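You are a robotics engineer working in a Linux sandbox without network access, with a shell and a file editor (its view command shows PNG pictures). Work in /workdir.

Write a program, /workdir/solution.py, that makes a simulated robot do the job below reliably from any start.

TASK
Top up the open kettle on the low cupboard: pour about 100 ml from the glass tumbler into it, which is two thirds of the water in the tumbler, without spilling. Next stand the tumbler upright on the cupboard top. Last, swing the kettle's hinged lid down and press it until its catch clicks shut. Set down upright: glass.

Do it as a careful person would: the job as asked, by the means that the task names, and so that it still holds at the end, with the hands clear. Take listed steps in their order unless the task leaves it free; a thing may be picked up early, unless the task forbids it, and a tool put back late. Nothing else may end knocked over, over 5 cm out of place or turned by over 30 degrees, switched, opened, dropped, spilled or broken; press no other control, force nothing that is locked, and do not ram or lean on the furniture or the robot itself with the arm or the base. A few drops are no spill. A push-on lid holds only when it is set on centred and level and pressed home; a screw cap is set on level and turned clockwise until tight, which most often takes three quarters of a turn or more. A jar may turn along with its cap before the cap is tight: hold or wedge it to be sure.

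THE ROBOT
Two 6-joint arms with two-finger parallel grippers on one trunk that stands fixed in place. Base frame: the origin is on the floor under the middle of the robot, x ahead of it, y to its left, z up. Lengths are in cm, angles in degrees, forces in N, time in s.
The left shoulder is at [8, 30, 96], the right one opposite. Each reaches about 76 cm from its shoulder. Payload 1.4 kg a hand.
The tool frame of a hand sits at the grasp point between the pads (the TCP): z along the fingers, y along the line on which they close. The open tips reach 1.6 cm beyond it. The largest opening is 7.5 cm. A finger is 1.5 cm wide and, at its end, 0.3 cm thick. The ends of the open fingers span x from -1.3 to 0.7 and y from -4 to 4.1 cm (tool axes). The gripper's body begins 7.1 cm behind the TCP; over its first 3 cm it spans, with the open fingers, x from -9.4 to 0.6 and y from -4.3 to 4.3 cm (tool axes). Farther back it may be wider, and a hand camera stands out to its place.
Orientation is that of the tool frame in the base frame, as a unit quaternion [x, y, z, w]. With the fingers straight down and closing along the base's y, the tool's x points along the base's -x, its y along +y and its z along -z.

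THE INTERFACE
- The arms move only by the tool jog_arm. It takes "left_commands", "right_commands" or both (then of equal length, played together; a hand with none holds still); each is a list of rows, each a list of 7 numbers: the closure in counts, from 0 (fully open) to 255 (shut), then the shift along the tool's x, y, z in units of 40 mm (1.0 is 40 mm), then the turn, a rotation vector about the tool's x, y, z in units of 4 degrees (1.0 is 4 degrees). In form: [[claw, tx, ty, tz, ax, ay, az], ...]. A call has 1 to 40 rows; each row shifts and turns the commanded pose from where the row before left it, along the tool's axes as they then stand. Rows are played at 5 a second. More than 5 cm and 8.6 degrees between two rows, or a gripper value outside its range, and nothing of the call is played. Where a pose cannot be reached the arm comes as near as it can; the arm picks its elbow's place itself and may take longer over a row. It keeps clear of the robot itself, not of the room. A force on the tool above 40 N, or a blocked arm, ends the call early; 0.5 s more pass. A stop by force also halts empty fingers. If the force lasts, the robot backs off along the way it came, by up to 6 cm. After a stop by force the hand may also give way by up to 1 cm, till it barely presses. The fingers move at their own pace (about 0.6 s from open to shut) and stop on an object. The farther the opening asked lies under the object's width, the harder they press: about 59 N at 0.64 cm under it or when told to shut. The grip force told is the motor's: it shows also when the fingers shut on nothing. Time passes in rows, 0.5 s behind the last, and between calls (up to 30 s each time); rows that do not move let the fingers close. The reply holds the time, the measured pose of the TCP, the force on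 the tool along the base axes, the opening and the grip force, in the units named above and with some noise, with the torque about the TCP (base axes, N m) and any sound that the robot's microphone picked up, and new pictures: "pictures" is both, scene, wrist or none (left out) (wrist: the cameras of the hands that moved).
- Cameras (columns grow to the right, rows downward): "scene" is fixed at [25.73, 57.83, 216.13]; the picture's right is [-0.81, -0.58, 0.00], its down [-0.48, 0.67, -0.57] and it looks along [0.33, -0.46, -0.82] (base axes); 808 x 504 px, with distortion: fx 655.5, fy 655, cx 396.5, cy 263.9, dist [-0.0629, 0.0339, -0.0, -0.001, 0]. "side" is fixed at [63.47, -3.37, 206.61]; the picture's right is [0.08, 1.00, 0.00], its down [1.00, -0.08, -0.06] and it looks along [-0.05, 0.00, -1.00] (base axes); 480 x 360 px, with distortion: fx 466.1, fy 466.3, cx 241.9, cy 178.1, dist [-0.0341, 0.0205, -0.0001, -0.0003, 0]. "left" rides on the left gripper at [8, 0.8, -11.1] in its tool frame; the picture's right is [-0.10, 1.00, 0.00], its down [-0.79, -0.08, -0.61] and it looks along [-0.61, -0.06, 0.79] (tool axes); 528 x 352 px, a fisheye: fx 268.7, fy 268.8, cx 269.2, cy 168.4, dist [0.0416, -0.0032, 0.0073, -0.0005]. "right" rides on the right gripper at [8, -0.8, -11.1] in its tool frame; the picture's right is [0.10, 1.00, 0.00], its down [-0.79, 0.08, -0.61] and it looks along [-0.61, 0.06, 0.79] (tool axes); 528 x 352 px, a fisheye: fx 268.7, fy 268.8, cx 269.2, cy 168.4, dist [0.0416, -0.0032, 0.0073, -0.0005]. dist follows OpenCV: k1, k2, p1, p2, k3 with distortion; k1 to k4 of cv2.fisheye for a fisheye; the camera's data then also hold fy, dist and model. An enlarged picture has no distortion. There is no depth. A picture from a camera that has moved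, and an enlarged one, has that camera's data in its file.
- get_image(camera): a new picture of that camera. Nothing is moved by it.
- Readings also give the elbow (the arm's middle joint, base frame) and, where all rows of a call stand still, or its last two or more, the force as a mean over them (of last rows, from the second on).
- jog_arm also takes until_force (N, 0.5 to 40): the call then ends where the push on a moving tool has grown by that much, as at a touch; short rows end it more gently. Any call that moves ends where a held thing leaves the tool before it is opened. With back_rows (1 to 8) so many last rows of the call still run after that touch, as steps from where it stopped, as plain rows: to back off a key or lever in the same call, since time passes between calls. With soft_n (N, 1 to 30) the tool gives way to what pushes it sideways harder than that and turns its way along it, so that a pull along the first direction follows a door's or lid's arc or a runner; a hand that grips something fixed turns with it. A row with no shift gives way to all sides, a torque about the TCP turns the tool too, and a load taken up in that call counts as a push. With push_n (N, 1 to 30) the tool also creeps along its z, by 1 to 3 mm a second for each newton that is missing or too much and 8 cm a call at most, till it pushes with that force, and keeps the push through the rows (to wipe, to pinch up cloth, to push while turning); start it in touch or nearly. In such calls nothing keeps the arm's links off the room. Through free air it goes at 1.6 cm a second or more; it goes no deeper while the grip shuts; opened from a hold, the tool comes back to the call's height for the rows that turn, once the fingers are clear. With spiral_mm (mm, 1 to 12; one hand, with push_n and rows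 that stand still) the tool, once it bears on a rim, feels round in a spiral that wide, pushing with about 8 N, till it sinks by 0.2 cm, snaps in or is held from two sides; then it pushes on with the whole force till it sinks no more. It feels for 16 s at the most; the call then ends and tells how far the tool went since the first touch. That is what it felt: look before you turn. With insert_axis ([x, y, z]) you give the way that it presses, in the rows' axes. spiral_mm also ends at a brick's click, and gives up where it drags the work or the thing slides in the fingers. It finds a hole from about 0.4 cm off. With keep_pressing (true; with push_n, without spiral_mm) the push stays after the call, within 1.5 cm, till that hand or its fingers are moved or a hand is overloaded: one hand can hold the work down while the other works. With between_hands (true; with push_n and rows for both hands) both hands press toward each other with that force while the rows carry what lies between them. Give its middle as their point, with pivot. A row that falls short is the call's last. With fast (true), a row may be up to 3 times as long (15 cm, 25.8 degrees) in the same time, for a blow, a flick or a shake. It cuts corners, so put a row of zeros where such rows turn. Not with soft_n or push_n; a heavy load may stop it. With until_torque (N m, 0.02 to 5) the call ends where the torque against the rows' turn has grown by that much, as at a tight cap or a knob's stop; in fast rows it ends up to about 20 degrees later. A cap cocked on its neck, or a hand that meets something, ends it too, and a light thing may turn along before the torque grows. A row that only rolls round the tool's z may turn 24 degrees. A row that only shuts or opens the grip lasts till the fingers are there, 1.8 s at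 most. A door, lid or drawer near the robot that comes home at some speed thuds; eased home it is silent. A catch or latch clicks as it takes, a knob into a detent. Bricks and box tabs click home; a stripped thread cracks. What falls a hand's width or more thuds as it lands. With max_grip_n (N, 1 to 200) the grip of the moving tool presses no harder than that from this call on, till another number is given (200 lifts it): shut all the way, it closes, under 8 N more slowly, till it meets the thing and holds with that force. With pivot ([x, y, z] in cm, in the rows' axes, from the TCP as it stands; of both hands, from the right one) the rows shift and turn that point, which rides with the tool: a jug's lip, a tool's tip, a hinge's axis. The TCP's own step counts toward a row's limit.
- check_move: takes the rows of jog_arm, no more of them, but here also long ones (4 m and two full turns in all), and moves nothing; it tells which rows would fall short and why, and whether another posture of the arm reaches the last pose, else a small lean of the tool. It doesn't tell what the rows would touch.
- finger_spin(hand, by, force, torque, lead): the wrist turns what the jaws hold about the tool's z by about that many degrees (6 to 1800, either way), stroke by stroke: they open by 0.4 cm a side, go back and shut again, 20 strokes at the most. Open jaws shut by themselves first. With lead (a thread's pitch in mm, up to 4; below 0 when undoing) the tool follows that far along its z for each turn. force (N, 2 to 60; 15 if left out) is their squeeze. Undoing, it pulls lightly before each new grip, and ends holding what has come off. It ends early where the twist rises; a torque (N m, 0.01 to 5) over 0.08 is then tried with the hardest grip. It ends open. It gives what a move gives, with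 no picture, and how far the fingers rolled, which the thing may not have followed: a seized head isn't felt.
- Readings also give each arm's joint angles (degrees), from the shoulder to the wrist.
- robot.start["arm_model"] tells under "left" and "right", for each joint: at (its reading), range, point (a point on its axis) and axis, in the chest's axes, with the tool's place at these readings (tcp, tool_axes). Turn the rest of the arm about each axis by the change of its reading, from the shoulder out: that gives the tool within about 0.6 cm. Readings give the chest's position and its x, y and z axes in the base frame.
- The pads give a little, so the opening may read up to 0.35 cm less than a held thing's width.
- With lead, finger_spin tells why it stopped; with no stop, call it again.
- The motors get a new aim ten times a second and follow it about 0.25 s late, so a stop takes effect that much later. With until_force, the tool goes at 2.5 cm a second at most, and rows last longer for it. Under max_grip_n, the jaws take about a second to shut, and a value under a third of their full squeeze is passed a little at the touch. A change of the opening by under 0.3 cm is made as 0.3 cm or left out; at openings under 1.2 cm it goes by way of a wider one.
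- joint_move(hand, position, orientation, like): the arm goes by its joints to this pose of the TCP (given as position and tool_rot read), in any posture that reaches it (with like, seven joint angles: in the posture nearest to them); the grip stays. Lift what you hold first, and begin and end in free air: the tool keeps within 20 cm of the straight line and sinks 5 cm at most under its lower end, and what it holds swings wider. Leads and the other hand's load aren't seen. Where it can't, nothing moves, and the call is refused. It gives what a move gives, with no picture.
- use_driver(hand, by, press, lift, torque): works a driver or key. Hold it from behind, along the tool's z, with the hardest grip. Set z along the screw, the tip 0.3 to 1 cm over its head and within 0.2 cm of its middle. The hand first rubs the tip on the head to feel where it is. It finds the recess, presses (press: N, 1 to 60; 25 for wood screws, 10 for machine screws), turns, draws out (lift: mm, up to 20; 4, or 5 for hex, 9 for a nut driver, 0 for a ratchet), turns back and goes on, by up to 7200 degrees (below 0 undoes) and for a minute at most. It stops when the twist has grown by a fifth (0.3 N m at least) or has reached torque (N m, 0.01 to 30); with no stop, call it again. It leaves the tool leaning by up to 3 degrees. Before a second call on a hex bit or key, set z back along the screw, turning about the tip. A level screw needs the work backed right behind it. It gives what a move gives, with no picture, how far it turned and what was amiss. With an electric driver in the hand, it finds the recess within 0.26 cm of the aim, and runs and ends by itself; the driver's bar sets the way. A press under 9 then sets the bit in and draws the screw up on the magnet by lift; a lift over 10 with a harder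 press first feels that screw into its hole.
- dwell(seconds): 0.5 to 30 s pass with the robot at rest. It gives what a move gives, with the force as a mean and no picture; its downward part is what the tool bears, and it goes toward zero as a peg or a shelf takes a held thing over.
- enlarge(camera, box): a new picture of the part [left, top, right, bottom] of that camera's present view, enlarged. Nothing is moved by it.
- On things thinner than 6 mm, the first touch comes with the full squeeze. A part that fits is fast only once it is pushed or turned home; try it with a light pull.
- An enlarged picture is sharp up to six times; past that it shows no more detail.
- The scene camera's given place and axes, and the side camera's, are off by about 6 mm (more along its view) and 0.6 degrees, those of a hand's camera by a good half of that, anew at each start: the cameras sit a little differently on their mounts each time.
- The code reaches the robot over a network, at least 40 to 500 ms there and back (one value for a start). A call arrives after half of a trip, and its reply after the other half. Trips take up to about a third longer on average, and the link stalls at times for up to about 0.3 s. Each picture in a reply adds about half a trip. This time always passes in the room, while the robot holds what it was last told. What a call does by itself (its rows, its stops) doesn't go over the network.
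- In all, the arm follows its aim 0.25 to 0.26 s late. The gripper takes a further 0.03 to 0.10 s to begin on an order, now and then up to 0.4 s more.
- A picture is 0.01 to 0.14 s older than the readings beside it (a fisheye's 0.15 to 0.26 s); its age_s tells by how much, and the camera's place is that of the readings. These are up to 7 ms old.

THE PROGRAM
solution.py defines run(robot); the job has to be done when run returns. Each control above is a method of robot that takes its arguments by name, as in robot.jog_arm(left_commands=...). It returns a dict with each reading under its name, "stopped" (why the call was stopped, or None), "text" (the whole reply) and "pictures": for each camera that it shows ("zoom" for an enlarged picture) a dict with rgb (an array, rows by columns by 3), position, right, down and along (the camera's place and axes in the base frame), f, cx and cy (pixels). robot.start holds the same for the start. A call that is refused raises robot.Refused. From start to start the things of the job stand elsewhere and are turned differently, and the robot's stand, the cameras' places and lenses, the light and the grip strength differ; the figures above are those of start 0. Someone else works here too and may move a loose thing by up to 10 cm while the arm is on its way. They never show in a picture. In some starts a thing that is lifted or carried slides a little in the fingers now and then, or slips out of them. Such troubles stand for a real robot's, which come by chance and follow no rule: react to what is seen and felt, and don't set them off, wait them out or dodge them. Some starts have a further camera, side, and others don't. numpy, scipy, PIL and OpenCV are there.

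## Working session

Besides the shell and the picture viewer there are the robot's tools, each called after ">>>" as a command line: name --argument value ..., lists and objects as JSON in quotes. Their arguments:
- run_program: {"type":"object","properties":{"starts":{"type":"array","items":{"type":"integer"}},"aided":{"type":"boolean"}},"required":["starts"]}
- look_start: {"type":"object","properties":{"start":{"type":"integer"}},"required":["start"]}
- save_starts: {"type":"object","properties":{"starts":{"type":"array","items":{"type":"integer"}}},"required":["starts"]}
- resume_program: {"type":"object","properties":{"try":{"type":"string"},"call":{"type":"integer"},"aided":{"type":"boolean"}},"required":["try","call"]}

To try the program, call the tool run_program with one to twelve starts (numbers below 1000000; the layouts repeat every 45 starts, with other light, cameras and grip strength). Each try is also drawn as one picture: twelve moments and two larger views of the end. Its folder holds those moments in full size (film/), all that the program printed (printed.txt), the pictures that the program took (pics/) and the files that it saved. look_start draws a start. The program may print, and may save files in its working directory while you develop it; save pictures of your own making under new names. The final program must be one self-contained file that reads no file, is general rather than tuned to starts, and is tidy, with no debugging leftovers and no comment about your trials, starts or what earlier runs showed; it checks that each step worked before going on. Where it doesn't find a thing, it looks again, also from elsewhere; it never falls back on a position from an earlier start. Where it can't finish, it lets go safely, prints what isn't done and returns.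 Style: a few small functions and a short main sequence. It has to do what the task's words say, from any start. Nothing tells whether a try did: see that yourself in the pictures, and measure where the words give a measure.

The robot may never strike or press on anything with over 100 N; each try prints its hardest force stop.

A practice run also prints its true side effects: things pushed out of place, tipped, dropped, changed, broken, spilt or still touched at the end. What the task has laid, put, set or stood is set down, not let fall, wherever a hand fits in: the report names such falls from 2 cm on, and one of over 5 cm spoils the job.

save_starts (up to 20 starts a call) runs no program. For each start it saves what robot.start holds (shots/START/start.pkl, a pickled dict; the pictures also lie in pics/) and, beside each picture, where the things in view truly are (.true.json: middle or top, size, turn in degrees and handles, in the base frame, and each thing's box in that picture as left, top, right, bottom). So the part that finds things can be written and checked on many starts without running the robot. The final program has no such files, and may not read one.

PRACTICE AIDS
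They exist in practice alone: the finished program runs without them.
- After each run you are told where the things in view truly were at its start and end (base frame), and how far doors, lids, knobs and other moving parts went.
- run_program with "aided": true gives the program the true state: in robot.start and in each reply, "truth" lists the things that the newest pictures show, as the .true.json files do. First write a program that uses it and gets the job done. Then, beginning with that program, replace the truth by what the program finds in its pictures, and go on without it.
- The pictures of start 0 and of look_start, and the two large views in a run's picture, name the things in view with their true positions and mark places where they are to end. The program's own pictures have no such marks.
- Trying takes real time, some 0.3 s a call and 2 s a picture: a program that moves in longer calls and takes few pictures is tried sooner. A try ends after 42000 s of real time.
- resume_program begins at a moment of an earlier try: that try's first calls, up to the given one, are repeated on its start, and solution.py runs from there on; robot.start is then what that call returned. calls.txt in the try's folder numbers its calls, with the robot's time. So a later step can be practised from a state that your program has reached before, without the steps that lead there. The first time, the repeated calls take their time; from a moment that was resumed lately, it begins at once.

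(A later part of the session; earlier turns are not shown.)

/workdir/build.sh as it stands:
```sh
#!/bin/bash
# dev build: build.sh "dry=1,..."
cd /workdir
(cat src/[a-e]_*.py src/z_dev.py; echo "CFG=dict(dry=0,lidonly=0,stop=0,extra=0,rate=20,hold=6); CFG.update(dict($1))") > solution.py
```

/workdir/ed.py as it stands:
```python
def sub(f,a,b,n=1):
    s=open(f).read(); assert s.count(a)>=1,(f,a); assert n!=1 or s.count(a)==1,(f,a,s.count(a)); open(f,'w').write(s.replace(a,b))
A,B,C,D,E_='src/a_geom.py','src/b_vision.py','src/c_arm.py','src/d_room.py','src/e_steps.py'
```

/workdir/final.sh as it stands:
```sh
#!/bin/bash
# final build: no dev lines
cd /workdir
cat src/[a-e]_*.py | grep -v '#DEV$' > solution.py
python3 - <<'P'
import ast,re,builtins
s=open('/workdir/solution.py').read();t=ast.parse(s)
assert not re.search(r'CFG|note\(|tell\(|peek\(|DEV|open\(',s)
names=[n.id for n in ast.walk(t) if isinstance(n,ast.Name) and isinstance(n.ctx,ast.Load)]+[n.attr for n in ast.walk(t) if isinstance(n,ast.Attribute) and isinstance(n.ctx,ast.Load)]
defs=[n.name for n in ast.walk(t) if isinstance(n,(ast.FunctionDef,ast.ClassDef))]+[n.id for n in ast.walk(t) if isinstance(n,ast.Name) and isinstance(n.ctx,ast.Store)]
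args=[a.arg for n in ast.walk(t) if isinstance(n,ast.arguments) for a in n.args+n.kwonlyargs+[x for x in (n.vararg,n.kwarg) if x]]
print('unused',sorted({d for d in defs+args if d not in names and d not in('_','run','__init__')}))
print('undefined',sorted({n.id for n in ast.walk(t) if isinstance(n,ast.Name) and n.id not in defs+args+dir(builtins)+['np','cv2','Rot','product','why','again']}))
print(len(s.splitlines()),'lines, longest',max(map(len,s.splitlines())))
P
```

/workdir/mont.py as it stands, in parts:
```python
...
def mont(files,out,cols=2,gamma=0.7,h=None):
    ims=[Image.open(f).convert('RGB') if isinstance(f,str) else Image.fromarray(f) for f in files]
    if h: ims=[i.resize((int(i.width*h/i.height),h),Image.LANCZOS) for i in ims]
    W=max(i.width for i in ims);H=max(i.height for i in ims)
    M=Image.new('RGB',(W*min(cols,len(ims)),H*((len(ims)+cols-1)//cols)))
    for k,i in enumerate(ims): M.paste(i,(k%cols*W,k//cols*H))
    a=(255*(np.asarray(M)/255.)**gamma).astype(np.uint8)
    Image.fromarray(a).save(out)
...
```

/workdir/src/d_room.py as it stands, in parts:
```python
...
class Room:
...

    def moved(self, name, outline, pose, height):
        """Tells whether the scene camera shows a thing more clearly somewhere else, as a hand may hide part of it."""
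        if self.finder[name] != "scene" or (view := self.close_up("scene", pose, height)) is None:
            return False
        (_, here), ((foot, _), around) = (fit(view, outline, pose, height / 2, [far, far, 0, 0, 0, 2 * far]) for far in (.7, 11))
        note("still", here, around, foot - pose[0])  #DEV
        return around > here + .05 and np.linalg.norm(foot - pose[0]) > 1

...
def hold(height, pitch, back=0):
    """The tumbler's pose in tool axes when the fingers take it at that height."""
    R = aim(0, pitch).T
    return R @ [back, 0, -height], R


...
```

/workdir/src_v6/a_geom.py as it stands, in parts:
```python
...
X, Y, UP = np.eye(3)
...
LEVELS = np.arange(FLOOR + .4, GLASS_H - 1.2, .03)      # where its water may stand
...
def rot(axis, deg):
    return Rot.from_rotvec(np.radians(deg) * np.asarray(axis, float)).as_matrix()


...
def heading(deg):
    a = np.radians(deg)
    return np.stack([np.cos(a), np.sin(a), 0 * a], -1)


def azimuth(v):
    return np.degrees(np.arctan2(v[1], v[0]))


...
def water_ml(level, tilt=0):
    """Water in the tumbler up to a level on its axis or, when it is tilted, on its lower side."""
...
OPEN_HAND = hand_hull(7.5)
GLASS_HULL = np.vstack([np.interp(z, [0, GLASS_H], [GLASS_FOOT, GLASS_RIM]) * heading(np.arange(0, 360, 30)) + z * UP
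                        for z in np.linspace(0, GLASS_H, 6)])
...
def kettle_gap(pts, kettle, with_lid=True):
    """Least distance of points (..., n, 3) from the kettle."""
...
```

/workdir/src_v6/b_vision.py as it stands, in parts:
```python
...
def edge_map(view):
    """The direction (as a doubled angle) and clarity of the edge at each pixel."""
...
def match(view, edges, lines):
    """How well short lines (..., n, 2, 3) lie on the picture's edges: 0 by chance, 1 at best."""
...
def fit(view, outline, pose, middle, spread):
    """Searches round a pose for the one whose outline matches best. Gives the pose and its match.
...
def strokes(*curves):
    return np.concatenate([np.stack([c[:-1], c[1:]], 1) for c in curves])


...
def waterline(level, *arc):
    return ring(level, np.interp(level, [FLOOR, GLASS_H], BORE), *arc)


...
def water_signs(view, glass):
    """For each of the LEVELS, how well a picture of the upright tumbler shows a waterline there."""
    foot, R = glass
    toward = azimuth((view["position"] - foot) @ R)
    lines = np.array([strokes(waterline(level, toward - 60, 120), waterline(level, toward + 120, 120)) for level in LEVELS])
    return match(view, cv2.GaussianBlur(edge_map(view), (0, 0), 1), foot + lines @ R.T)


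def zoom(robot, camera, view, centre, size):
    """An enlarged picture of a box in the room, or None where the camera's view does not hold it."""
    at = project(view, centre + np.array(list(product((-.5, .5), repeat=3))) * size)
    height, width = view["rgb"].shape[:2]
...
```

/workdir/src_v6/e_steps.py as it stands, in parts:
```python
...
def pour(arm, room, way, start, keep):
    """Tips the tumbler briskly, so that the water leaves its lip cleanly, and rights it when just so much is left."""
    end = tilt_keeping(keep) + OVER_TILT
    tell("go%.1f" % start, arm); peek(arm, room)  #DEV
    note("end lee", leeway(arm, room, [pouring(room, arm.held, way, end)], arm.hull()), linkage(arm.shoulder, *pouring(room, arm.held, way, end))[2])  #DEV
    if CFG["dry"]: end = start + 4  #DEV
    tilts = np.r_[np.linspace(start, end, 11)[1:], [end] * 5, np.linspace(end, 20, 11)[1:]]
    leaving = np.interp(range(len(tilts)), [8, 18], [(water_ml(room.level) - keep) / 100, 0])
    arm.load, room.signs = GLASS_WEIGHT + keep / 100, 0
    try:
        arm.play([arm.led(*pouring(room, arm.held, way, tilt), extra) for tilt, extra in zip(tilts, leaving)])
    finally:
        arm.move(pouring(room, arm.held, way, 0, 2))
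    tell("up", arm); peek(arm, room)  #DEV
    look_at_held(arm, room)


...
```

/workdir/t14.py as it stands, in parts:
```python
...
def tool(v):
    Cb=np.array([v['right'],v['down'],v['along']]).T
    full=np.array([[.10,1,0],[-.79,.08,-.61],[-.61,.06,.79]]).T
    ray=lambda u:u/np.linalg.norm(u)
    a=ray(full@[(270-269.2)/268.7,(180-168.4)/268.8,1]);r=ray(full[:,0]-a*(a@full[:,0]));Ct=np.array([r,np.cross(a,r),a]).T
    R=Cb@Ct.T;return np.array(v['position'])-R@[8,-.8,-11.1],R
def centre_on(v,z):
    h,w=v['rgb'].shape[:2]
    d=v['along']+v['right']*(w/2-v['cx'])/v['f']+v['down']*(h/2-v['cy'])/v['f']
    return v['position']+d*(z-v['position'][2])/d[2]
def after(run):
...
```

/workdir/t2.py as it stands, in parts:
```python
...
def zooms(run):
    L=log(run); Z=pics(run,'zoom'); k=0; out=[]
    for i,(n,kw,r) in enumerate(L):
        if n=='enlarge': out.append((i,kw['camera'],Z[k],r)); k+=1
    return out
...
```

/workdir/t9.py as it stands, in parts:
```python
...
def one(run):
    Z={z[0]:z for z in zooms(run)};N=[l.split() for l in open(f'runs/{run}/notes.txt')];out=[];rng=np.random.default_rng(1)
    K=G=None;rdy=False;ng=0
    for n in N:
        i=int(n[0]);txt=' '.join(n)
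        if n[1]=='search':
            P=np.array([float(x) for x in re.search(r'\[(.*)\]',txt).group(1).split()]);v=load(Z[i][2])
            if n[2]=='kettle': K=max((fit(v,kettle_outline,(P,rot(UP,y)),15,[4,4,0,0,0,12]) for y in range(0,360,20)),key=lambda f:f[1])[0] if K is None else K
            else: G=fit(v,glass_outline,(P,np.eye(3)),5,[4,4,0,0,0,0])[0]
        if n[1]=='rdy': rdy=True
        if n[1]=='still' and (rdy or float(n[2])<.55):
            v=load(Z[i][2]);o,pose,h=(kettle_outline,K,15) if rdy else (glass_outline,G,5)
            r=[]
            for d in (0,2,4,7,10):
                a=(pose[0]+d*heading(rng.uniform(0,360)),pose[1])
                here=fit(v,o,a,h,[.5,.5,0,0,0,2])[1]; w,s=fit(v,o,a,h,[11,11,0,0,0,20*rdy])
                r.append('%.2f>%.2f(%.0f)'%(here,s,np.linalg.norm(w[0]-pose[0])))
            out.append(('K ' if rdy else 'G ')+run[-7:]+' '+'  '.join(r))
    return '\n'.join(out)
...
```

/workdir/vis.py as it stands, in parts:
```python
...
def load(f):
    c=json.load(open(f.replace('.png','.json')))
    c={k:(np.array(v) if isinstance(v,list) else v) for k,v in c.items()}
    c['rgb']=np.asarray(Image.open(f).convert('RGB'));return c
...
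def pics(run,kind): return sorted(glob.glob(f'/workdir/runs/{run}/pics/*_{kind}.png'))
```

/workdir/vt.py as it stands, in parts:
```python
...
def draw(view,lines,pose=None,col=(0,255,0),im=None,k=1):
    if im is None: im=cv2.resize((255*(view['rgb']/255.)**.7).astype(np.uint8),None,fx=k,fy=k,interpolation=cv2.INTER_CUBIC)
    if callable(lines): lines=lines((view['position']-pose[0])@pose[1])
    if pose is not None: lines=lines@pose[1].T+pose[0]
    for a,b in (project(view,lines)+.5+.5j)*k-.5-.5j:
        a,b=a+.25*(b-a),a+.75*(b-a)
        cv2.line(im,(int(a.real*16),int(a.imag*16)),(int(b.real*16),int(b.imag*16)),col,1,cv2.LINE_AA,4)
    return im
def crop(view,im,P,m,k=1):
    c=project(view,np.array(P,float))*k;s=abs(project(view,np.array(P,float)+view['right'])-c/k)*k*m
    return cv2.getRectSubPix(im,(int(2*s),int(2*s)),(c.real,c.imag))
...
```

```bash
cd /workdir && cat > t16.py <<'E'
from t14 import *
def sideness(v,g): return np.hypot(*((v['position']-g[0])@g[1])[:2])/np.linalg.norm(v['position']-g[0])
def pack(o): return [(water_signs(v,g),sideness(v,g)) for v,g,s in o]
def before(run):
    V=[load(f) for f in pics(run,'zoom')]
    hand=[i for i,v in enumerate(V) if v['position'][2]<140];out=[]
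    for i in hand[-8:-6]:
        v=V[i];p,R=tool(v);h=hold(3.5,0,.2)
        g,s=fit(v,glass_outline,(p+R@h[0],R@h[1]),3,[1.8,1.8,2,5,10,0]);out.append((v,g,s))
    return out
def one(run): return run,pack(after(run)),pack(before(run))
if __name__=='__main__':
    runs=[d.split('/')[-1] for r in('031','033','038') for d in sorted(glob.glob(f'runs/{r}_*')) if 'Poured' in open(d+'/printed.txt').read()]
    pickle.dump(Pool(2).map(one,runs),open('signs.pkl','wb'))
E
python3 t16.py; cat > t17.py <<'E'
from t5 import *
D=pickle.load(open('signs.pkl','rb'))
def est(P,k):
    t=np.convolve(sum(s*w for s,w in P)-k*abs(LEVELS-2.9),np.hanning(21)/10,'same');i=np.argmax(t)
    return 156-water_ml(LEVELS[i]),t[i]-t[abs(LEVELS-LEVELS[i])>.7].max()
for k in (0,.02,.03,.04,.06):
    print('k',k)
    for name,f in (('after',lambda d:d[1]),('after, hand only',lambda d:d[1][:2]),('unpoured, hand only',lambda d:d[2])):
        r=np.array([est(f(d),k) for d in D]);print('  %-20s'%name,' '.join('%.0f'%x for x in np.sort(r[:,0])),'| margins',np.sort(r[:,1])[:4].round(2))
E
python3 t17.py
```

```text
k 0
  after                -13 92 93 95 95 97 97 97 97 98 101 101 102 103 104 105 105 106 108 108 108 108 109 112 112 113 114 117 | margins [0.05 0.06 0.07 0.09]
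  after, hand only     -32 -28 -12 2 92 94 96 97 97 97 99 99 100 103 103 103 103 104 107 108 108 109 110 112 113 113 116 117 | margins [0.   0.01 0.02 0.02]
  unpoured, hand only  -26 34 116 123 130 132 135 136 136 136 137 137 137 137 138 138 138 138 139 139 140 141 141 141 141 142 142 142 | margins [0.   0.   0.01 0.01]
k 0.02
  after                92 94 95 95 97 97 97 98 98 101 101 101 102 103 104 105 105 106 107 108 108 108 109 112 112 113 114 117 | margins [0.01 0.08 0.09 0.13]
  after, hand only     92 94 96 97 97 97 99 99 101 103 103 103 103 104 105 107 108 108 109 110 111 111 113 113 114 116 117 137 | margins [0.   0.02 0.04 0.05]
  unpoured, hand only  116 123 128 129 132 135 136 136 136 136 137 137 137 137 138 138 138 138 138 139 140 141 141 141 141 142 142 143 | margins [0.   0.02 0.03 0.03]
k 0.03
  after                92 94 95 95 97 97 97 98 98 101 101 101 102 103 104 105 105 106 107 108 108 108 109 112 112 113 114 117 | margins [0.02 0.09 0.09 0.14]
  after, hand only     92 94 96 97 97 97 99 99 101 103 103 103 103 104 105 107 108 108 109 110 111 111 113 113 114 116 117 137 | margins [0.03 0.03 0.06 0.06]
  unpoured, hand only  113 116 123 128 129 132 134 136 136 136 136 137 137 137 137 137 138 138 138 138 139 140 141 141 141 142 142 143 | margins [0.   0.02 0.02 0.04]
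k 0.04
  after                92 94 95 95 97 97 97 98 98 101 101 101 102 103 104 105 105 106 107 108 108 108 109 112 112 113 114 117 | margins [0.03 0.09 0.1  0.15]
  after, hand only     92 95 96 97 97 98 99 99 101 103 103 103 103 104 105 107 108 108 108 110 111 111 113 113 114 116 117 137 | margins [0.04 0.06 0.06 0.08]
  unpoured, hand only  113 116 123 127 129 132 134 135 136 136 136 137 137 137 137 137 138 138 138 138 139 141 141 141 141 142 142 143 | margins [0.01 0.02 0.03 0.03]
k 0.06
  after                92 95 95 96 97 97 97 98 98 101 101 101 102 103 104 105 105 106 107 108 108 108 109 112 112 113 114 117 | margins [0.05 0.1  0.11 0.17]
  after, hand only     92 95 96 97 97 98 99 99 101 103 103 103 103 104 105 107 108 108 108 109 110 111 113 113 114 116 117 137 | margins [0.06 0.06 0.09 0.11]
  unpoured, hand only  113 116 116 123 128 132 134 135 135 136 136 137 137 137 137 137 137 137 138 138 139 141 141 141 141 142 143 144 | margins [0.01 0.01 0.03 0.03]
```

```bash
cd /workdir && cat > t18.py <<'E'
from t16 import *
ims=[]
for run in ('038_start70560','033_start213','031_start41'):
    for v,g,s in before(run)[:1]:
        w=np.convolve(water_signs(v,g),np.hanning(21)/10,'same')
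        print(run,'%.2f'%s,'up %.3f'%g[1][2,2],'best %.2f'%LEVELS[np.argmax(w)],' '.join('%.1f:%.2f'%(LEVELS[k],w[k]) for k in range(2,246,12)))
        im=draw(v,lambda e:waterline_pair(6.3),g) if 0 else draw(v,strokes(waterline(6.3)),g);ims.append(cv2.resize(crop(v,im,g[0]+4.5*g[1][:,2],6.5),(500,500)))
mont(ims,'pics/m.png',3,1)
E
python3 t18.py
```

```text
038_start70560 0.21 up 0.970 best 1.77 1.5:0.02 1.9:0.05 2.2:-0.00 2.6:-0.01 2.9:-0.06 3.3:-0.01 3.7:-0.02 4.0:-0.05 4.4:-0.05 4.7:-0.06 5.1:-0.01 5.5:-0.01 5.8:-0.01 6.2:-0.06 6.5:-0.03 6.9:-0.10 7.3:-0.03 7.6:-0.03 8.0:-0.08 8.3:-0.03 8.7:0.02
033_start213 0.41 up 0.957 best 1.53 1.5:0.12 1.9:0.02 2.2:-0.03 2.6:0.04 2.9:-0.03 3.3:-0.07 3.7:-0.11 4.0:-0.08 4.4:-0.15 4.7:-0.14 5.1:-0.10 5.5:0.05 5.8:0.09 6.2:0.02 6.5:-0.09 6.9:-0.10 7.3:-0.11 7.6:-0.14 8.0:0.02 8.3:0.04 8.7:0.02
031_start41 0.36 up 0.952 best 2.10 1.5:0.11 1.9:0.13 2.2:0.14 2.6:-0.01 2.9:-0.07 3.3:-0.01 3.7:-0.05 4.0:-0.03 4.4:0.01 4.7:-0.04 5.1:-0.02 5.5:-0.04 5.8:-0.07 6.2:-0.07 6.5:-0.03 6.9:0.12 7.3:0.09 7.6:-0.05 8.0:-0.11 8.3:-0.09 8.7:-0.09
```

View /workdir/pics/m.png

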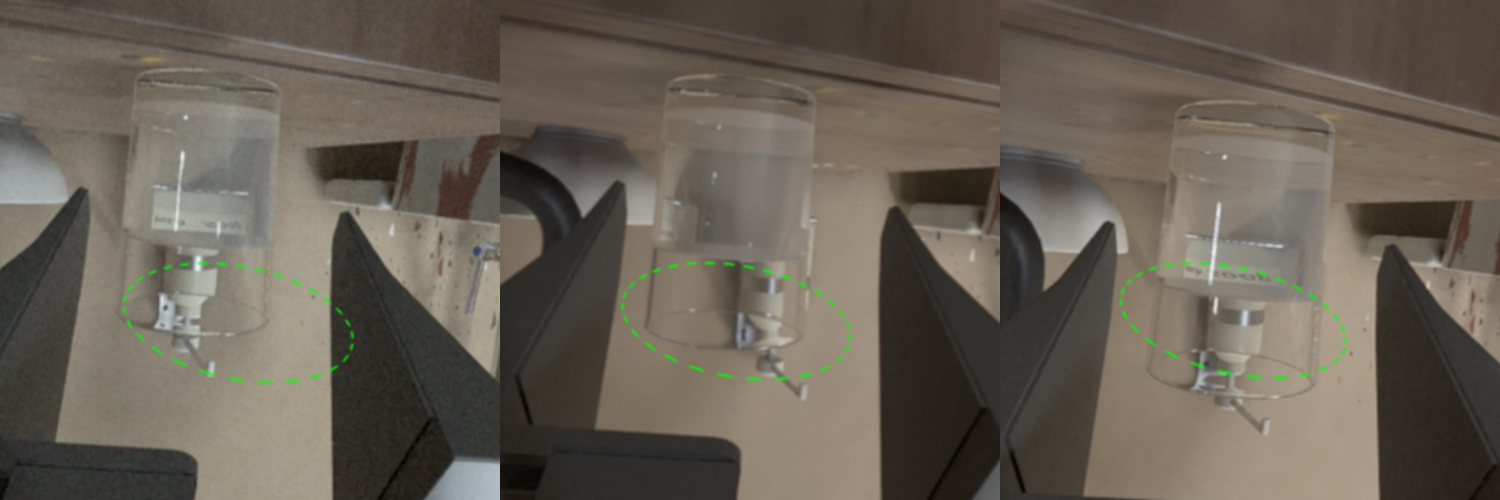

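```bash
cd /workdir && sed -i 's/hand\[-8:-6\]/hand[-6:-4]/' t16.py && python3 t16.py && python3 t17.py
```

```text
k 0
  after                -13 92 93 95 95 97 97 97 97 98 101 101 102 103 104 105 105 106 108 108 108 108 109 112 112 113 114 117 | margins [0.05 0.06 0.07 0.09]
  after, hand only     -32 -28 -12 2 92 94 96 97 97 97 99 99 100 103 103 103 103 104 107 108 108 109 110 112 113 113 116 117 | margins [0.   0.01 0.02 0.02]
  unpoured, hand only  -7 -6 -6 -6 -6 -5 -5 -5 -4 -3 -3 -2 -2 -2 -2 -2 -2 -2 -1 -1 -1 -1 1 1 2 10 89 103 | margins [0.   0.   0.01 0.03]
k 0.02
  after                92 94 95 95 97 97 97 98 98 101 101 101 102 103 104 105 105 106 107 108 108 108 109 112 112 113 114 117 | margins [0.01 0.08 0.09 0.13]
  after, hand only     92 94 96 97 97 97 99 99 101 103 103 103 103 104 105 107 108 108 109 110 111 111 113 113 114 116 117 137 | margins [0.   0.02 0.04 0.05]
  unpoured, hand only  -7 -6 -6 -6 -6 -5 -4 -4 -3 -3 -2 -2 -2 -2 -2 -2 -2 -1 -1 -1 -1 1 1 10 90 103 104 108 | margins [0.02 0.02 0.03 0.03]
k 0.03
  after                92 94 95 95 97 97 97 98 98 101 101 101 102 103 104 105 105 106 107 108 108 108 109 112 112 113 114 117 | margins [0.02 0.09 0.09 0.14]
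  after, hand only     92 94 96 97 97 97 99 99 101 103 103 103 103 104 105 107 108 108 109 110 111 111 113 113 114 116 117 137 | margins [0.03 0.03 0.06 0.06]
  unpoured, hand only  -7 -6 -6 -6 -6 -4 -4 -3 -3 -2 -2 -2 -2 -1 -1 -1 1 1 10 80 90 100 103 103 103 104 104 108 | margins [0. 0. 0. 0.]
k 0.04
  after                92 94 95 95 97 97 97 98 98 101 101 101 102 103 104 105 105 106 107 108 108 108 109 112 112 113 114 117 | margins [0.03 0.09 0.1  0.15]
  after, hand only     92 95 96 97 97 98 99 99 101 103 103 103 103 104 105 107 108 108 108 110 111 111 113 113 114 116 117 137 | margins [0.04 0.06 0.06 0.08]
  unpoured, hand only  -7 -6 -6 -6 -4 -4 -3 -3 -2 -2 -2 -1 -1 -1 1 1 10 58 80 90 91 100 103 103 103 104 104 108 | margins [0.   0.   0.01 0.02]
k 0.06
  after                92 95 95 96 97 97 97 98 98 101 101 101 102 103 104 105 105 106 107 108 108 108 109 112 112 113 114 117 | margins [0.05 0.1  0.11 0.17]
  after, hand only     92 95 96 97 97 98 99 99 101 103 103 103 103 104 105 107 108 108 108 109 110 111 113 113 114 116 117 137 | margins [0.06 0.06 0.09 0.11]
  unpoured, hand only  -6 -5 -4 -3 -2 -2 -2 -1 -0 1 2 58 80 89 90 91 97 99 100 100 103 103 103 104 104 108 109 119 | margins [0.01 0.01 0.01 0.02]
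```

```bash
cd /workdir && cat > t19.py <<'E'
from t16 import *
def arcs(v,g):
    toward=azimuth((v['position']-g[0])@g[1]);e=cv2.GaussianBlur(edge_map(v),(0,0),1)
    return [match(v,e,g[0]+np.array([strokes(waterline(l,toward+a,120)) for l in LEVELS])@g[1].T) for a in(-60,120)]+[sideness(v,g),((v['position']-g[0])@g[1])[2]]
def short(run):
    V=[load(f) for f in pics(run,'zoom')];L=log(run);Z=zooms(run)
    n=[int(l.split()[0]) for l in open(f'runs/{run}/notes.txt') if ' poured ' in l][0]
    Z=[z for z in Z if z[0]<=n];V=[load(z[2]) for z in Z]
    hand=[i for i,v in enumerate(V) if v['position'][2]<140];out=[]
    for i in hand[-2:]:
        v=V[i];p,R=tool(v);h=hold(3.5,0,.2)
        out.append((v,*fit(v,glass_outline,(p+R@h[0],R@h[1]),3,[1.8,1.8,2,5,10,0])))
    v=V[hand[-1]+2];c=centre_on(v,85);out.append((v,*fit(v,glass_outline,(c-5*UP,np.eye(3)),5,[3,3,0,0,0,8])))
    return out
def one(run):
    if run[:3]=='032': return run,[arcs(v,g) for v,g,s in short(run)],None
    return run,[arcs(v,g) for v,g,s in after(run)],[arcs(v,g) for v,g,s in before(run)]
if __name__=='__main__':
    runs=[d.split('/')[-1] for r in('031','033','038','032') for d in sorted(glob.glob(f'runs/{r}_*')) if 'Poured' in open(d+'/printed.txt').read()]
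    pickle.dump(Pool(2).map(one,runs),open('arcs.pkl','wb'))
E
python3 t19.py; grep -h " poured " runs/032_*/notes.txt; cat > t20.py <<'E'
from t5 import *
D=pickle.load(open('arcs.pkl','rb'));S=[d for d in D if d[2] is None];D=[d for d in D if d[2]]
def est(P,k,mode):
    def sig(n,f,w,z): return w*{'both':(n+f)/2,'near':n if z<1.4 else (n+f)/2,'mix':(2*n+f)/3}[mode]
    t=np.convolve(sum(sig(*p) for p in P)-k*abs(LEVELS-2.9),np.hanning(21)/10,'same');i=np.argmax(t)
    return 156-water_ml(LEVELS[i]),t[i]-t[abs(LEVELS-LEVELS[i])>.7].max()
print('eye z',np.round([d[1][0][3] for d in D][:8],1))
for mode in('both','near','mix'):
  for k in (0,.04):
    print(mode,'k',k)
    for name,DD,f in (('after',D,lambda d:d[1]),('after hand',D,lambda d:d[1][:2]),('unpoured hand',D,lambda d:d[2]),('short',S,lambda d:d[1]),('short hand',S,lambda d:d[1][:2])):
        if k and name[0]=='u': continue
        r=np.array([est(f(d),k,mode) for d in DD]);x=np.sort(r[:,0]).round().astype(int);print('  %-14s'%name,x if len(x)<9 else (*map(int,x[:5]),'..',*map(int,x[-4:])),'| margins',np.sort(r[:,1])[:4].round(2))
E
python3 t20.py
```

```text
57 poured 84.32 of 155.56 aim 101.85
82 poured 80.91 of 155.56 aim 101.85
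127 poured 107.96 of 155.56 aim 101.85
56 poured 75.82 of 156.47 aim 102.16
98 poured 107.19 of 156.47 aim 102.16
52 poured 72.57 of 160.10 aim 103.37
78 poured 72.57 of 160.10 aim 103.37
121 poured 103.26 of 160.10 aim 103.37
eye z [-4.3 -4.6 -4.3 -4.1 -4.1 -4.4 -4.2 -3.6]
both k 0
  after          (-13, 92, 93, 95, 95, '..', 112, 113, 114, 117) | margins [0.05 0.06 0.07 0.09]
  after hand     (-32, -28, -12, 2, 92, '..', 113, 113, 116, 117) | margins [0.   0.01 0.02 0.02]
  unpoured hand  (-7, -6, -6, -6, -6, '..', 2, 10, 89, 103) | margins [0.   0.   0.01 0.03]
  short          [68 75 86] | margins [0.11 0.34 0.42]
  short hand     [ 68  75 103] | margins [0.05 0.05 0.26]
both k 0.04
  after          (92, 94, 95, 95, 97, '..', 112, 113, 114, 117) | margins [0.03 0.09 0.1  0.15]
  after hand     (92, 95, 96, 97, 97, '..', 114, 116, 117, 137) | margins [0.04 0.06 0.06 0.08]
  short          [68 76 86] | margins [0.13 0.32 0.44]
  short hand     [ 68  76 104] | margins [0.04 0.1  0.23]
near k 0
  after          (-48, 90, 92, 95, 95, '..', 112, 116, 116, 118) | margins [0.01 0.11 0.17 0.18]
  after hand     (-61, -48, -45, -24, 92, '..', 113, 116, 117, 118) | margins [0.03 0.05 0.05 0.07]
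  unpoured hand  (-15, -7, -6, -6, -6, '..', 1, 2, 3, 10) | margins [0.05 0.31 0.33 0.44]
  short          [69 77 86] | margins [0.51 0.69 0.71]
  short hand     [69 78 86] | margins [0.24 0.39 0.52]
near k 0.04
  after          (90, 92, 95, 95, 96, '..', 112, 116, 116, 118) | margins [0.18 0.19 0.25 0.29]
  after hand     (89, 92, 95, 95, 96, '..', 113, 116, 117, 118) | margins [0.08 0.1  0.11 0.15]
  short          [69 77 86] | margins [0.55 0.77 0.79]
  short hand     [69 78 86] | margins [0.37 0.5  0.61]
mix k 0
  after          (92, 95, 95, 96, 96, '..', 112, 114, 115, 117) | margins [0.04 0.07 0.17 0.19]
  after hand     (-26, -12, 92, 95, 96, '..', 113, 114, 115, 118) | margins [0.   0.02 0.02 0.03]
  unpoured hand  (-39, -7, -6, -6, -6, '..', 1, 2, 3, 10) | margins [0.03 0.13 0.14 0.2 ]
  short          [69 76 86] | margins [0.31 0.48 0.49]
  short hand     [69 77 88] | margins [0.13 0.16 0.34]
mix k 0.04
  after          (92, 95, 96, 96, 97, '..', 111, 114, 115, 117) | margins [0.18 0.2  0.24 0.24]
  after hand     (92, 95, 96, 96, 97, '..', 113, 114, 115, 118) | margins [0.01 0.06 0.12 0.16]
  short          [69 76 86] | margins [0.28 0.5  0.55]
  short hand     [69 77 88] | margins [0.12 0.2  0.41]
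```

```bash
cd /workdir && cp -r src src_v7 && python3 - <<'E'
from ed import *
sub(B,'''    """For each of the LEVELS, how well a picture of the upright tumbler shows a waterline there."""
    foot, R = glass
    toward = azimuth((view["position"] - foot) @ R)
    lines = np.array([strokes(waterline(level, toward - 60, 120), waterline(level, toward + 120, 120)) for level in LEVELS])
    return match(view, cv2.GaussianBlur(edge_map(view), (0, 0), 1), foot + lines @ R.T)
''','''    """For each of the LEVELS, how well a picture of the upright tumbler shows a waterline there.

    From below, the water hides the line's far side. A steep view counts for less, as all levels look alike in it."""
    foot, R = glass
    eye = (view["position"] - foot) @ R
    arcs = azimuth(eye) + np.array([-60, 120] if eye[2] > LEVELS[0] else [-60])
    lines = np.array([strokes(*[waterline(level, start, 120) for start in arcs]) for level in LEVELS])
    weight = np.hypot(*eye[:2]) / np.linalg.norm(eye)
    return weight * match(view, cv2.GaussianBlur(edge_map(view), (0, 0), 1), foot + lines @ R.T)
''')
sub(D,'''    def moved(self''','''    def expect(self, ml):
        """Lets the gauge favour so much water where the pictures leave doubt."""
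        self.signs = np.array([-abs(water_ml(level) - ml) / 700 for level in LEVELS])

    def moved(self''')
sub(E_,'''for tilt, extra in zip(tilts, leaving)])
''','''for tilt, extra in zip(tilts, leaving)])
        room.expect(keep)
''')
E
diff -r src_v7 src; cat sum.sh; python3 - <<'E'
import json
for r in('038_start15882','038_start70560','033_start213','031_start41'): print(r,json.load(open(f'/workdir/runs/{r}/pics/000_scene.json'))['f'])
E
```

```text
diff -r src_v7/b_vision.py src/b_vision.py
114c114,116
<     """For each of the LEVELS, how well a picture of the upright tumbler shows a waterline there."""
---
>     """For each of the LEVELS, how well a picture of the upright tumbler shows a waterline there.
> 
>     From below, the water hides the line's far side. A steep view counts for less, as all levels look alike in it."""
116,118c118,122
<     toward = azimuth((view["position"] - foot) @ R)
<     lines = np.array([strokes(waterline(level, toward - 60, 120), waterline(level, toward + 120, 120)) for level in LEVELS])
<     return match(view, cv2.GaussianBlur(edge_map(view), (0, 0), 1), foot + lines @ R.T)
---
>     eye = (view["position"] - foot) @ R
>     arcs = azimuth(eye) + np.array([-60, 120] if eye[2] > LEVELS[0] else [-60])
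>     lines = np.array([strokes(*[waterline(level, start, 120) for start in arcs]) for level in LEVELS])
>     weight = np.hypot(*eye[:2]) / np.linalg.norm(eye)
>     return weight * match(view, cv2.GaussianBlur(edge_map(view), (0, 0), 1), foot + lines @ R.T)
diff -r src_v7/d_room.py src/d_room.py
99a100,103
>     def expect(self, ml):
>         """Lets the gauge favour so much water where the pictures leave doubt."""
>         self.signs = np.array([-abs(water_ml(level) - ml) / 700 for level in LEVELS])
> 
diff -r src_v7/e_steps.py src/e_steps.py
147a148
>         room.expect(keep)
#!/bin/bash
# one line per start: sum.sh 029
for d in /workdir/runs/$1_*; do echo -n "${d##*start}: "; awk '{ if($2=="still") {if(!s||$3<s)s=$3} else if($2=="held") {if(!h||$3<h)h=$3; if($4>f)f=$4} else if($2=="appr") {if(!a||$5<a)a=$5} else if($2=="look") {if(!l||$4<l)l=$4} else if ($2 ~ /^press/) p=$2; else if($2=="end") e=$4" "$5; else if($2=="unsettled"||$2=="AGAIN") x=x" ["$0"]"} END{print "still",s,"held",h,"felt",f,"look",l,"appr",a,"end",e,p,x}' $d/notes.txt | cut -c1-260; done
038_start15882 655.5
038_start70560 655.5
033_start213 563.8
031_start41 535.9
```

```bash
cd /workdir && ./build.sh "stop=0,dry=0,lidonly=0,peek=0,truth=0,short={535.9:25,None:0}" && python3 -c "import ast;ast.parse(open('solution.py').read())" && python3 - <<'E'
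from t14 import *
for v,g,s in after('038_start70560'): w=water_signs(v,g); print(w.shape, LEVELS[np.argmax(w)].round(2), w.max().round(2))
E
```

```text
(246,) 3.36 0.37
(246,) 3.24 0.2
(246,) 2.13 0.05
```

>>> run_program --starts '[15882,70560,213,41]' --aided true

```text
start 15882: the program ran to its end; ended at 203 s after 98 calls; force stops 0; side effects: none; picture: runs/039_start15882/film.png
truly, at the start (base frame, cm): brush glass middle [56.7, 23.1, 85.0], turned 17.0 degrees; kettle middle [62.0, -1.9, 89.8], turned 90.0 degrees; low cupboard top top [69.8, 0.0, 80.0], turned -90.0 degrees; kettle lid middle [61.9, 0.3, 105.6], turned to 81.9 degrees (shut 0.0, open 82.0); kettle base middle [73.0, -25.2, 81.1], turned -90.0 degrees; kettle switch middle [71.7, 0.5, 82.2], turned to -0.0 degrees (shut 0.0, open 14.0); egg middle [79.0, 10.4, 82.8], turned -165.0 degrees; egg bowl middle [78.5, 8.0, 83.4], turned 0.0 degrees
truly, at the end (base frame, cm): brush glass middle [54.6, 16.4, 85.0], turned 13.0 degrees; kettle middle [62.0, -1.9, 89.8], turned 90.0 degrees; low cupboard top top [69.8, 0.0, 80.0], turned -90.0 degrees; kettle lid middle [61.9, -4.7, 99.9], turned to -0.0 degrees (shut 0.0, open 82.0); kettle base middle [73.0, -25.2, 81.1], turned -90.0 degrees
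truly, parts that move: kettle lid turns from 0 (shut) to 82 (open) degrees: 81.9 at the start, -0 to 81.9 on the way, -0 at the end; kettle switch turns from 0 (shut) to 14 (open) degrees: -0 at the start, -0 to -0 on the way, 0 at the end; soap pump slides from 0 (shut) to 13 (open) mm: -0 at the start, -0 to -0 on the way, -0 at the end; left low cupboard door turns from 0 (shut) to 108 (open) degrees: 0 at the start, 0 to 0 on the way, 0 at the end
Poured about 97 ml of 155 ml; the tumbler stands.
The lid has clicked shut.

start 70560: the program ran to its end; ended at 245 s after 102 calls; force stops 0; side effects: none; picture: runs/039_start70560/film.png
truly, at the start (base frame, cm): brush glass middle [65.9, 5.9, 85.0], turned 34.0 degrees; kettle middle [67.0, -11.9, 89.8], turned 90.0 degrees; low cupboard top top [74.8, -10.0, 80.0], turned -90.0 degrees; kettle lid middle [66.9, -9.7, 105.6], turned to 81.9 degrees (shut 0.0, open 82.0); kettle base middle [78.0, -35.2, 81.1], turned -90.0 degrees; kettle switch middle [76.7, -9.5, 82.2], turned to -0.0 degrees (shut 0.0, open 14.0)
truly, at the end (base frame, cm): brush glass middle [59.8, 9.9, 85.0], turned 43.0 degrees; kettle middle [67.0, -11.9, 89.8], turned 90.0 degrees; low cupboard top top [74.8, -10.0, 80.0], turned -90.0 degrees; kettle lid middle [66.9, -14.7, 99.9], turned to -0.0 degrees (shut 0.0, open 82.0)
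truly, parts that move: kettle lid turns from 0 (shut) to 82 (open) degrees: 81.9 at the start, -0 to 81.9 on the way, -0 at the end; kettle switch turns from 0 (shut) to 14 (open) degrees: -0 at the start, -0 to -0 on the way, 0 at the end; soap pump slides from 0 (shut) to 13 (open) mm: -0 at the start, -0 to -0 on the way, -0 at the end; left low cupboard door turns from 0 (shut) to 108 (open) degrees: 0 at the start, 0 to 0 on the way, 0 at the end
Poured about 106 ml of 156 ml; the tumbler stands.
The lid has clicked shut.

start 213: the program ran to its end; ended at 210 s after 94 calls; force stops 0; side effects: none; picture: runs/039_start213/film.png
truly, at the start (base frame, cm): brush glass middle [55.7, 17.3, 85.0], turned 176.0 degrees; kettle middle [62.0, -1.9, 89.8], turned 90.0 degrees; low cupboard top top [69.8, 0.0, 80.0], turned -90.0 degrees; kettle lid middle [61.9, 0.3, 105.6], turned to 81.9 degrees (shut 0.0, open 82.0); kettle base middle [73.0, -25.2, 81.1], turned -90.0 degrees; kettle switch middle [71.7, 0.5, 82.2], turned to -0.0 degrees (shut 0.0, open 14.0); egg middle [79.0, 10.4, 82.8], turned -165.0 degrees
truly, at the end (base frame, cm): brush glass middle [55.0, 14.9, 85.0], turned 171.0 degrees; kettle middle [62.0, -1.9, 89.8], turned 90.0 degrees; low cupboard top top [69.8, 0.0, 80.0], turned -90.0 degrees; kettle lid middle [61.9, -4.7, 99.9], turned to -0.0 degrees (shut 0.0, open 82.0); kettle base middle [73.0, -25.2, 81.1], turned -90.0 degrees
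truly, parts that move: kettle lid turns from 0 (shut) to 82 (open) degrees: 81.9 at the start, -0 to 81.9 on the way, -0 at the end; kettle switch turns from 0 (shut) to 14 (open) degrees: -0 at the start, -0 to -0 on the way, 0 at the end; soap pump slides from 0 (shut) to 13 (open) mm: -0 at the start, -0 to -0 on the way, -0 at the end; left low cupboard door turns from 0 (shut) to 108 (open) degrees: 0 at the start, 0 to 0 on the way, 0 at the end
Poured about 100 ml of 155 ml; the tumbler stands.
The lid has clicked shut.

start 41: the program ran to its end; ended at 346 s after 145 calls; force stops 0; side effects: none; picture: runs/039_start41/film.png
truly, at the start (base frame, cm): brush glass middle [75.2, 17.6, 85.0], turned 161.0 degrees; kettle middle [67.0, -6.9, 89.8], turned 90.0 degrees; low cupboard top top [74.8, -5.0, 80.0], turned -90.0 degrees; kettle lid middle [66.9, -4.7, 105.6], turned to 81.9 degrees (shut 0.0, open 82.0); kettle base middle [78.0, -30.2, 81.1], turned -90.0 degrees
truly, at the end (base frame, cm): brush glass middle [60.5, 11.2, 85.0], turned 153.0 degrees; kettle middle [67.1, -6.9, 89.8], turned 91.0 degrees; low cupboard top top [74.8, -5.0, 80.0], turned -90.0 degrees; kettle lid middle [67.1, -9.7, 99.9], turned to -0.0 degrees (shut 0.0, open 82.0)
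truly, parts that move: kettle lid turns from 0 (shut) to 82 (open) degrees: 81.9 at the start, -0 to 81.9 on the way, -0 at the end; soap pump slides from 0 (shut) to 13 (open) mm: -0 at the start, -0 to -0 on the way, -0 at the end; kettle switch turns from 0 (shut) to 14 (open) degrees: -0 at the start, -0 to -0 on the way, 0 at the end; left low cupboard door turns from 0 (shut) to 108 (open) degrees: 0 at the start, 0 to 0 on the way, 0 at the end
Poured about 100 ml of 156 ml; the tumbler stands.
The lid has clicked shut.
```

```bash
cd /workdir; ./sum.sh 039; for d in runs/039_*; do echo ${d##*start} $(grep -h " level \| poured " $d/notes.txt | awk '{ if($2=="level") printf "%s ",$3; else printf "| "}'); done
cat > t21.py <<'E'
from t5 import *
L=log('039_start15882')
K=(np.array([62,-1.9,80.])-3.1*heading(90),rot(UP,90))
for i,(n,kw,r) in enumerate(L):
    c=kw.get('right_commands')
    if c and c[0][0]==255 and len(c)>20:
        p=np.array(r['right_position']);R=Rot.from_quat(r['right_tool_rot']).as_matrix();P=[]
        for row in c[::-1]:
            P.append((p,R));R=R@Rot.from_rotvec(-4*np.array(row[4:]),degrees=True).as_matrix();p=p-R@np.array(row[1:4])*4
        h=hold(3.5,0,.2);G=GLASS_HULL@h[1].T+h[0]
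        print('call',i,len(c),'rows; left hand at',L[i][2]['left_position'])
        for k,(p,R) in enumerate(P[::-1]):
            if k%3==0: print(k+1,p.round(1),'tumbler-kettle gap %.1f hand %.1f'%(kettle_gap(p+G@R.T,K),kettle_gap(p+OPEN_HAND@R.T,K)))
        break
E
python3 t21.py
```

```text
15882: still 0.67 held 0.46 felt  look 0.35 appr 2.58 end [1.99] 7.00 press10  [90 unsettled [0.55 0.26 0.25 0.50 0.51] [-0.14 0.33 0.23 0.02 -0.28 0.38]]
213: still 0.60 held 0.47 felt  look 0.28 appr 2.59 end [1.85] 6.84 press10 
41: still 0.34 held 0.40 felt  look 0.30 appr 1.27 end [1.87] 5.21 press10 
70560: still 0.58 held 0.38 felt  look 0.26 appr 1.95 end [1.94] 2.52 press10  [29 unsettled [0.30 0.23 0.50 0.45 0.40] [-0.20 -0.31 0.98 -0.16 -1.08 -0.42]]
15882 6.36 6.51 6.48 6.51 3.63 6.42 6.45 6.48 6.51 6.63 6.33 3.24 3.12 3.12 |
213 6.27 8.73 6.45 4.89 3.33 6.30 6.51 6.48 6.51 6.42 6.42 3.00 3.12 2.97 |
41 6.42 6.48 6.48 6.45 3.42 6.39 6.48 6.51 6.54 6.66 7.02 3.90 3.72 3.63 | 3.75 3.78 3.78 3.75 3.81 3.12 3.03 3.03 |
70560 5.85 6.48 6.48 6.48 3.15 5.85 6.48 6.54 6.51 6.33 6.63 2.82 2.91 1.77 |
call 54 40 rows; left hand at [30.68, 35.9, 88.68]
1 [50.6 16.2 80.7] tumbler-kettle gap 8.6 hand 8.3
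4 [51.1 16.4 83.4] tumbler-kettle gap 8.4 hand 8.1
7 [51.9 16.9 87.9] tumbler-kettle gap 8.0 hand 7.6
10 [51.5 17.3 91.7] tumbler-kettle gap 8.6 hand 8.2
13 [47.1 17.  93.2] tumbler-kettle gap 12.1 hand 11.9
16 [44.7 13.5 95.4] tumbler-kettle gap 12.7 hand 13.2
19 [44.9  8.1 98.7] tumbler-kettle gap 9.4 hand 9.9
22 [ 45.1   2.7 102.1] tumbler-kettle gap 7.8 hand 7.8
25 [ 45.3  -2.7 105.4] tumbler-kettle gap 7.6 hand 8.3
28 [ 45.5  -8.1 108.8] tumbler-kettle gap 9.4 hand 11.2
31 [ 45.6 -12.3 111.1] tumbler-kettle gap 11.8 hand 14.4
34 [ 45.6 -13.4 110.3] tumbler-kettle gap 11.7 hand 14.1
37 [ 45.5 -13.4 108.6] tumbler-kettle gap 10.8 hand 12.9
40 [ 45.5 -13.4 107.9] tumbler-kettle gap 10.5 hand 12.4
```

```bash
cd /workdir && for d in runs/039_*; do echo ${d##*start} $(grep -h " level \| poured " $d/notes.txt | awk '{ if($2=="level") printf "%s ",$4; else printf "| "}'); done; ./final.sh && cp solution.py final_v8.py && md5sum solution.py && diff final_v7.py solution.py | grep -c '^[<>]'; grep -n -i "start [0-9]\|run 0\|trial\|debug" solution.py; python3 - <<'E'
import random,glob
used={int(d.split('start')[1]) for d in glob.glob('/workdir/runs/*_start*')}
random.seed()
L=random.sample(range(45),10)
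S=[l+45*random.randrange(10,2000) for l in L]
assert not used&set(S)
print(S,L)
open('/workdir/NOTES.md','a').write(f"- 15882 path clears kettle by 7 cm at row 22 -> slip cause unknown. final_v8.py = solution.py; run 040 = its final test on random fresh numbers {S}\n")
E
```

```text
15882 6.36 6.42 6.45 6.45 6.45 6.45 6.45 6.45 6.45 6.48 6.45 3.21 3.12 3.12 |
213 6.27 8.64 6.45 6.48 6.45 6.45 6.45 6.45 6.48 6.45 6.45 2.64 3.03 3.03 |
41 6.45 6.45 6.45 6.45 6.45 6.45 6.45 6.48 6.48 6.51 6.51 3.90 3.69 3.69 | 3.72 3.75 3.78 3.75 3.75 3.12 3.09 3.06 |
70560 5.85 6.45 6.48 6.48 6.48 6.48 6.48 6.48 6.48 6.48 6.48 2.76 2.82 2.82 |
unused []
undefined []
872 lines, longest 144
a0c3b8a2a9f4de38bbfc6fd3f50f4778  solution.py
17
[16076, 4474, 26125, 12936, 80734, 77502, 73230, 63983, 69498, 50046] [11, 19, 25, 21, 4, 12, 15, 38, 18, 6]
```

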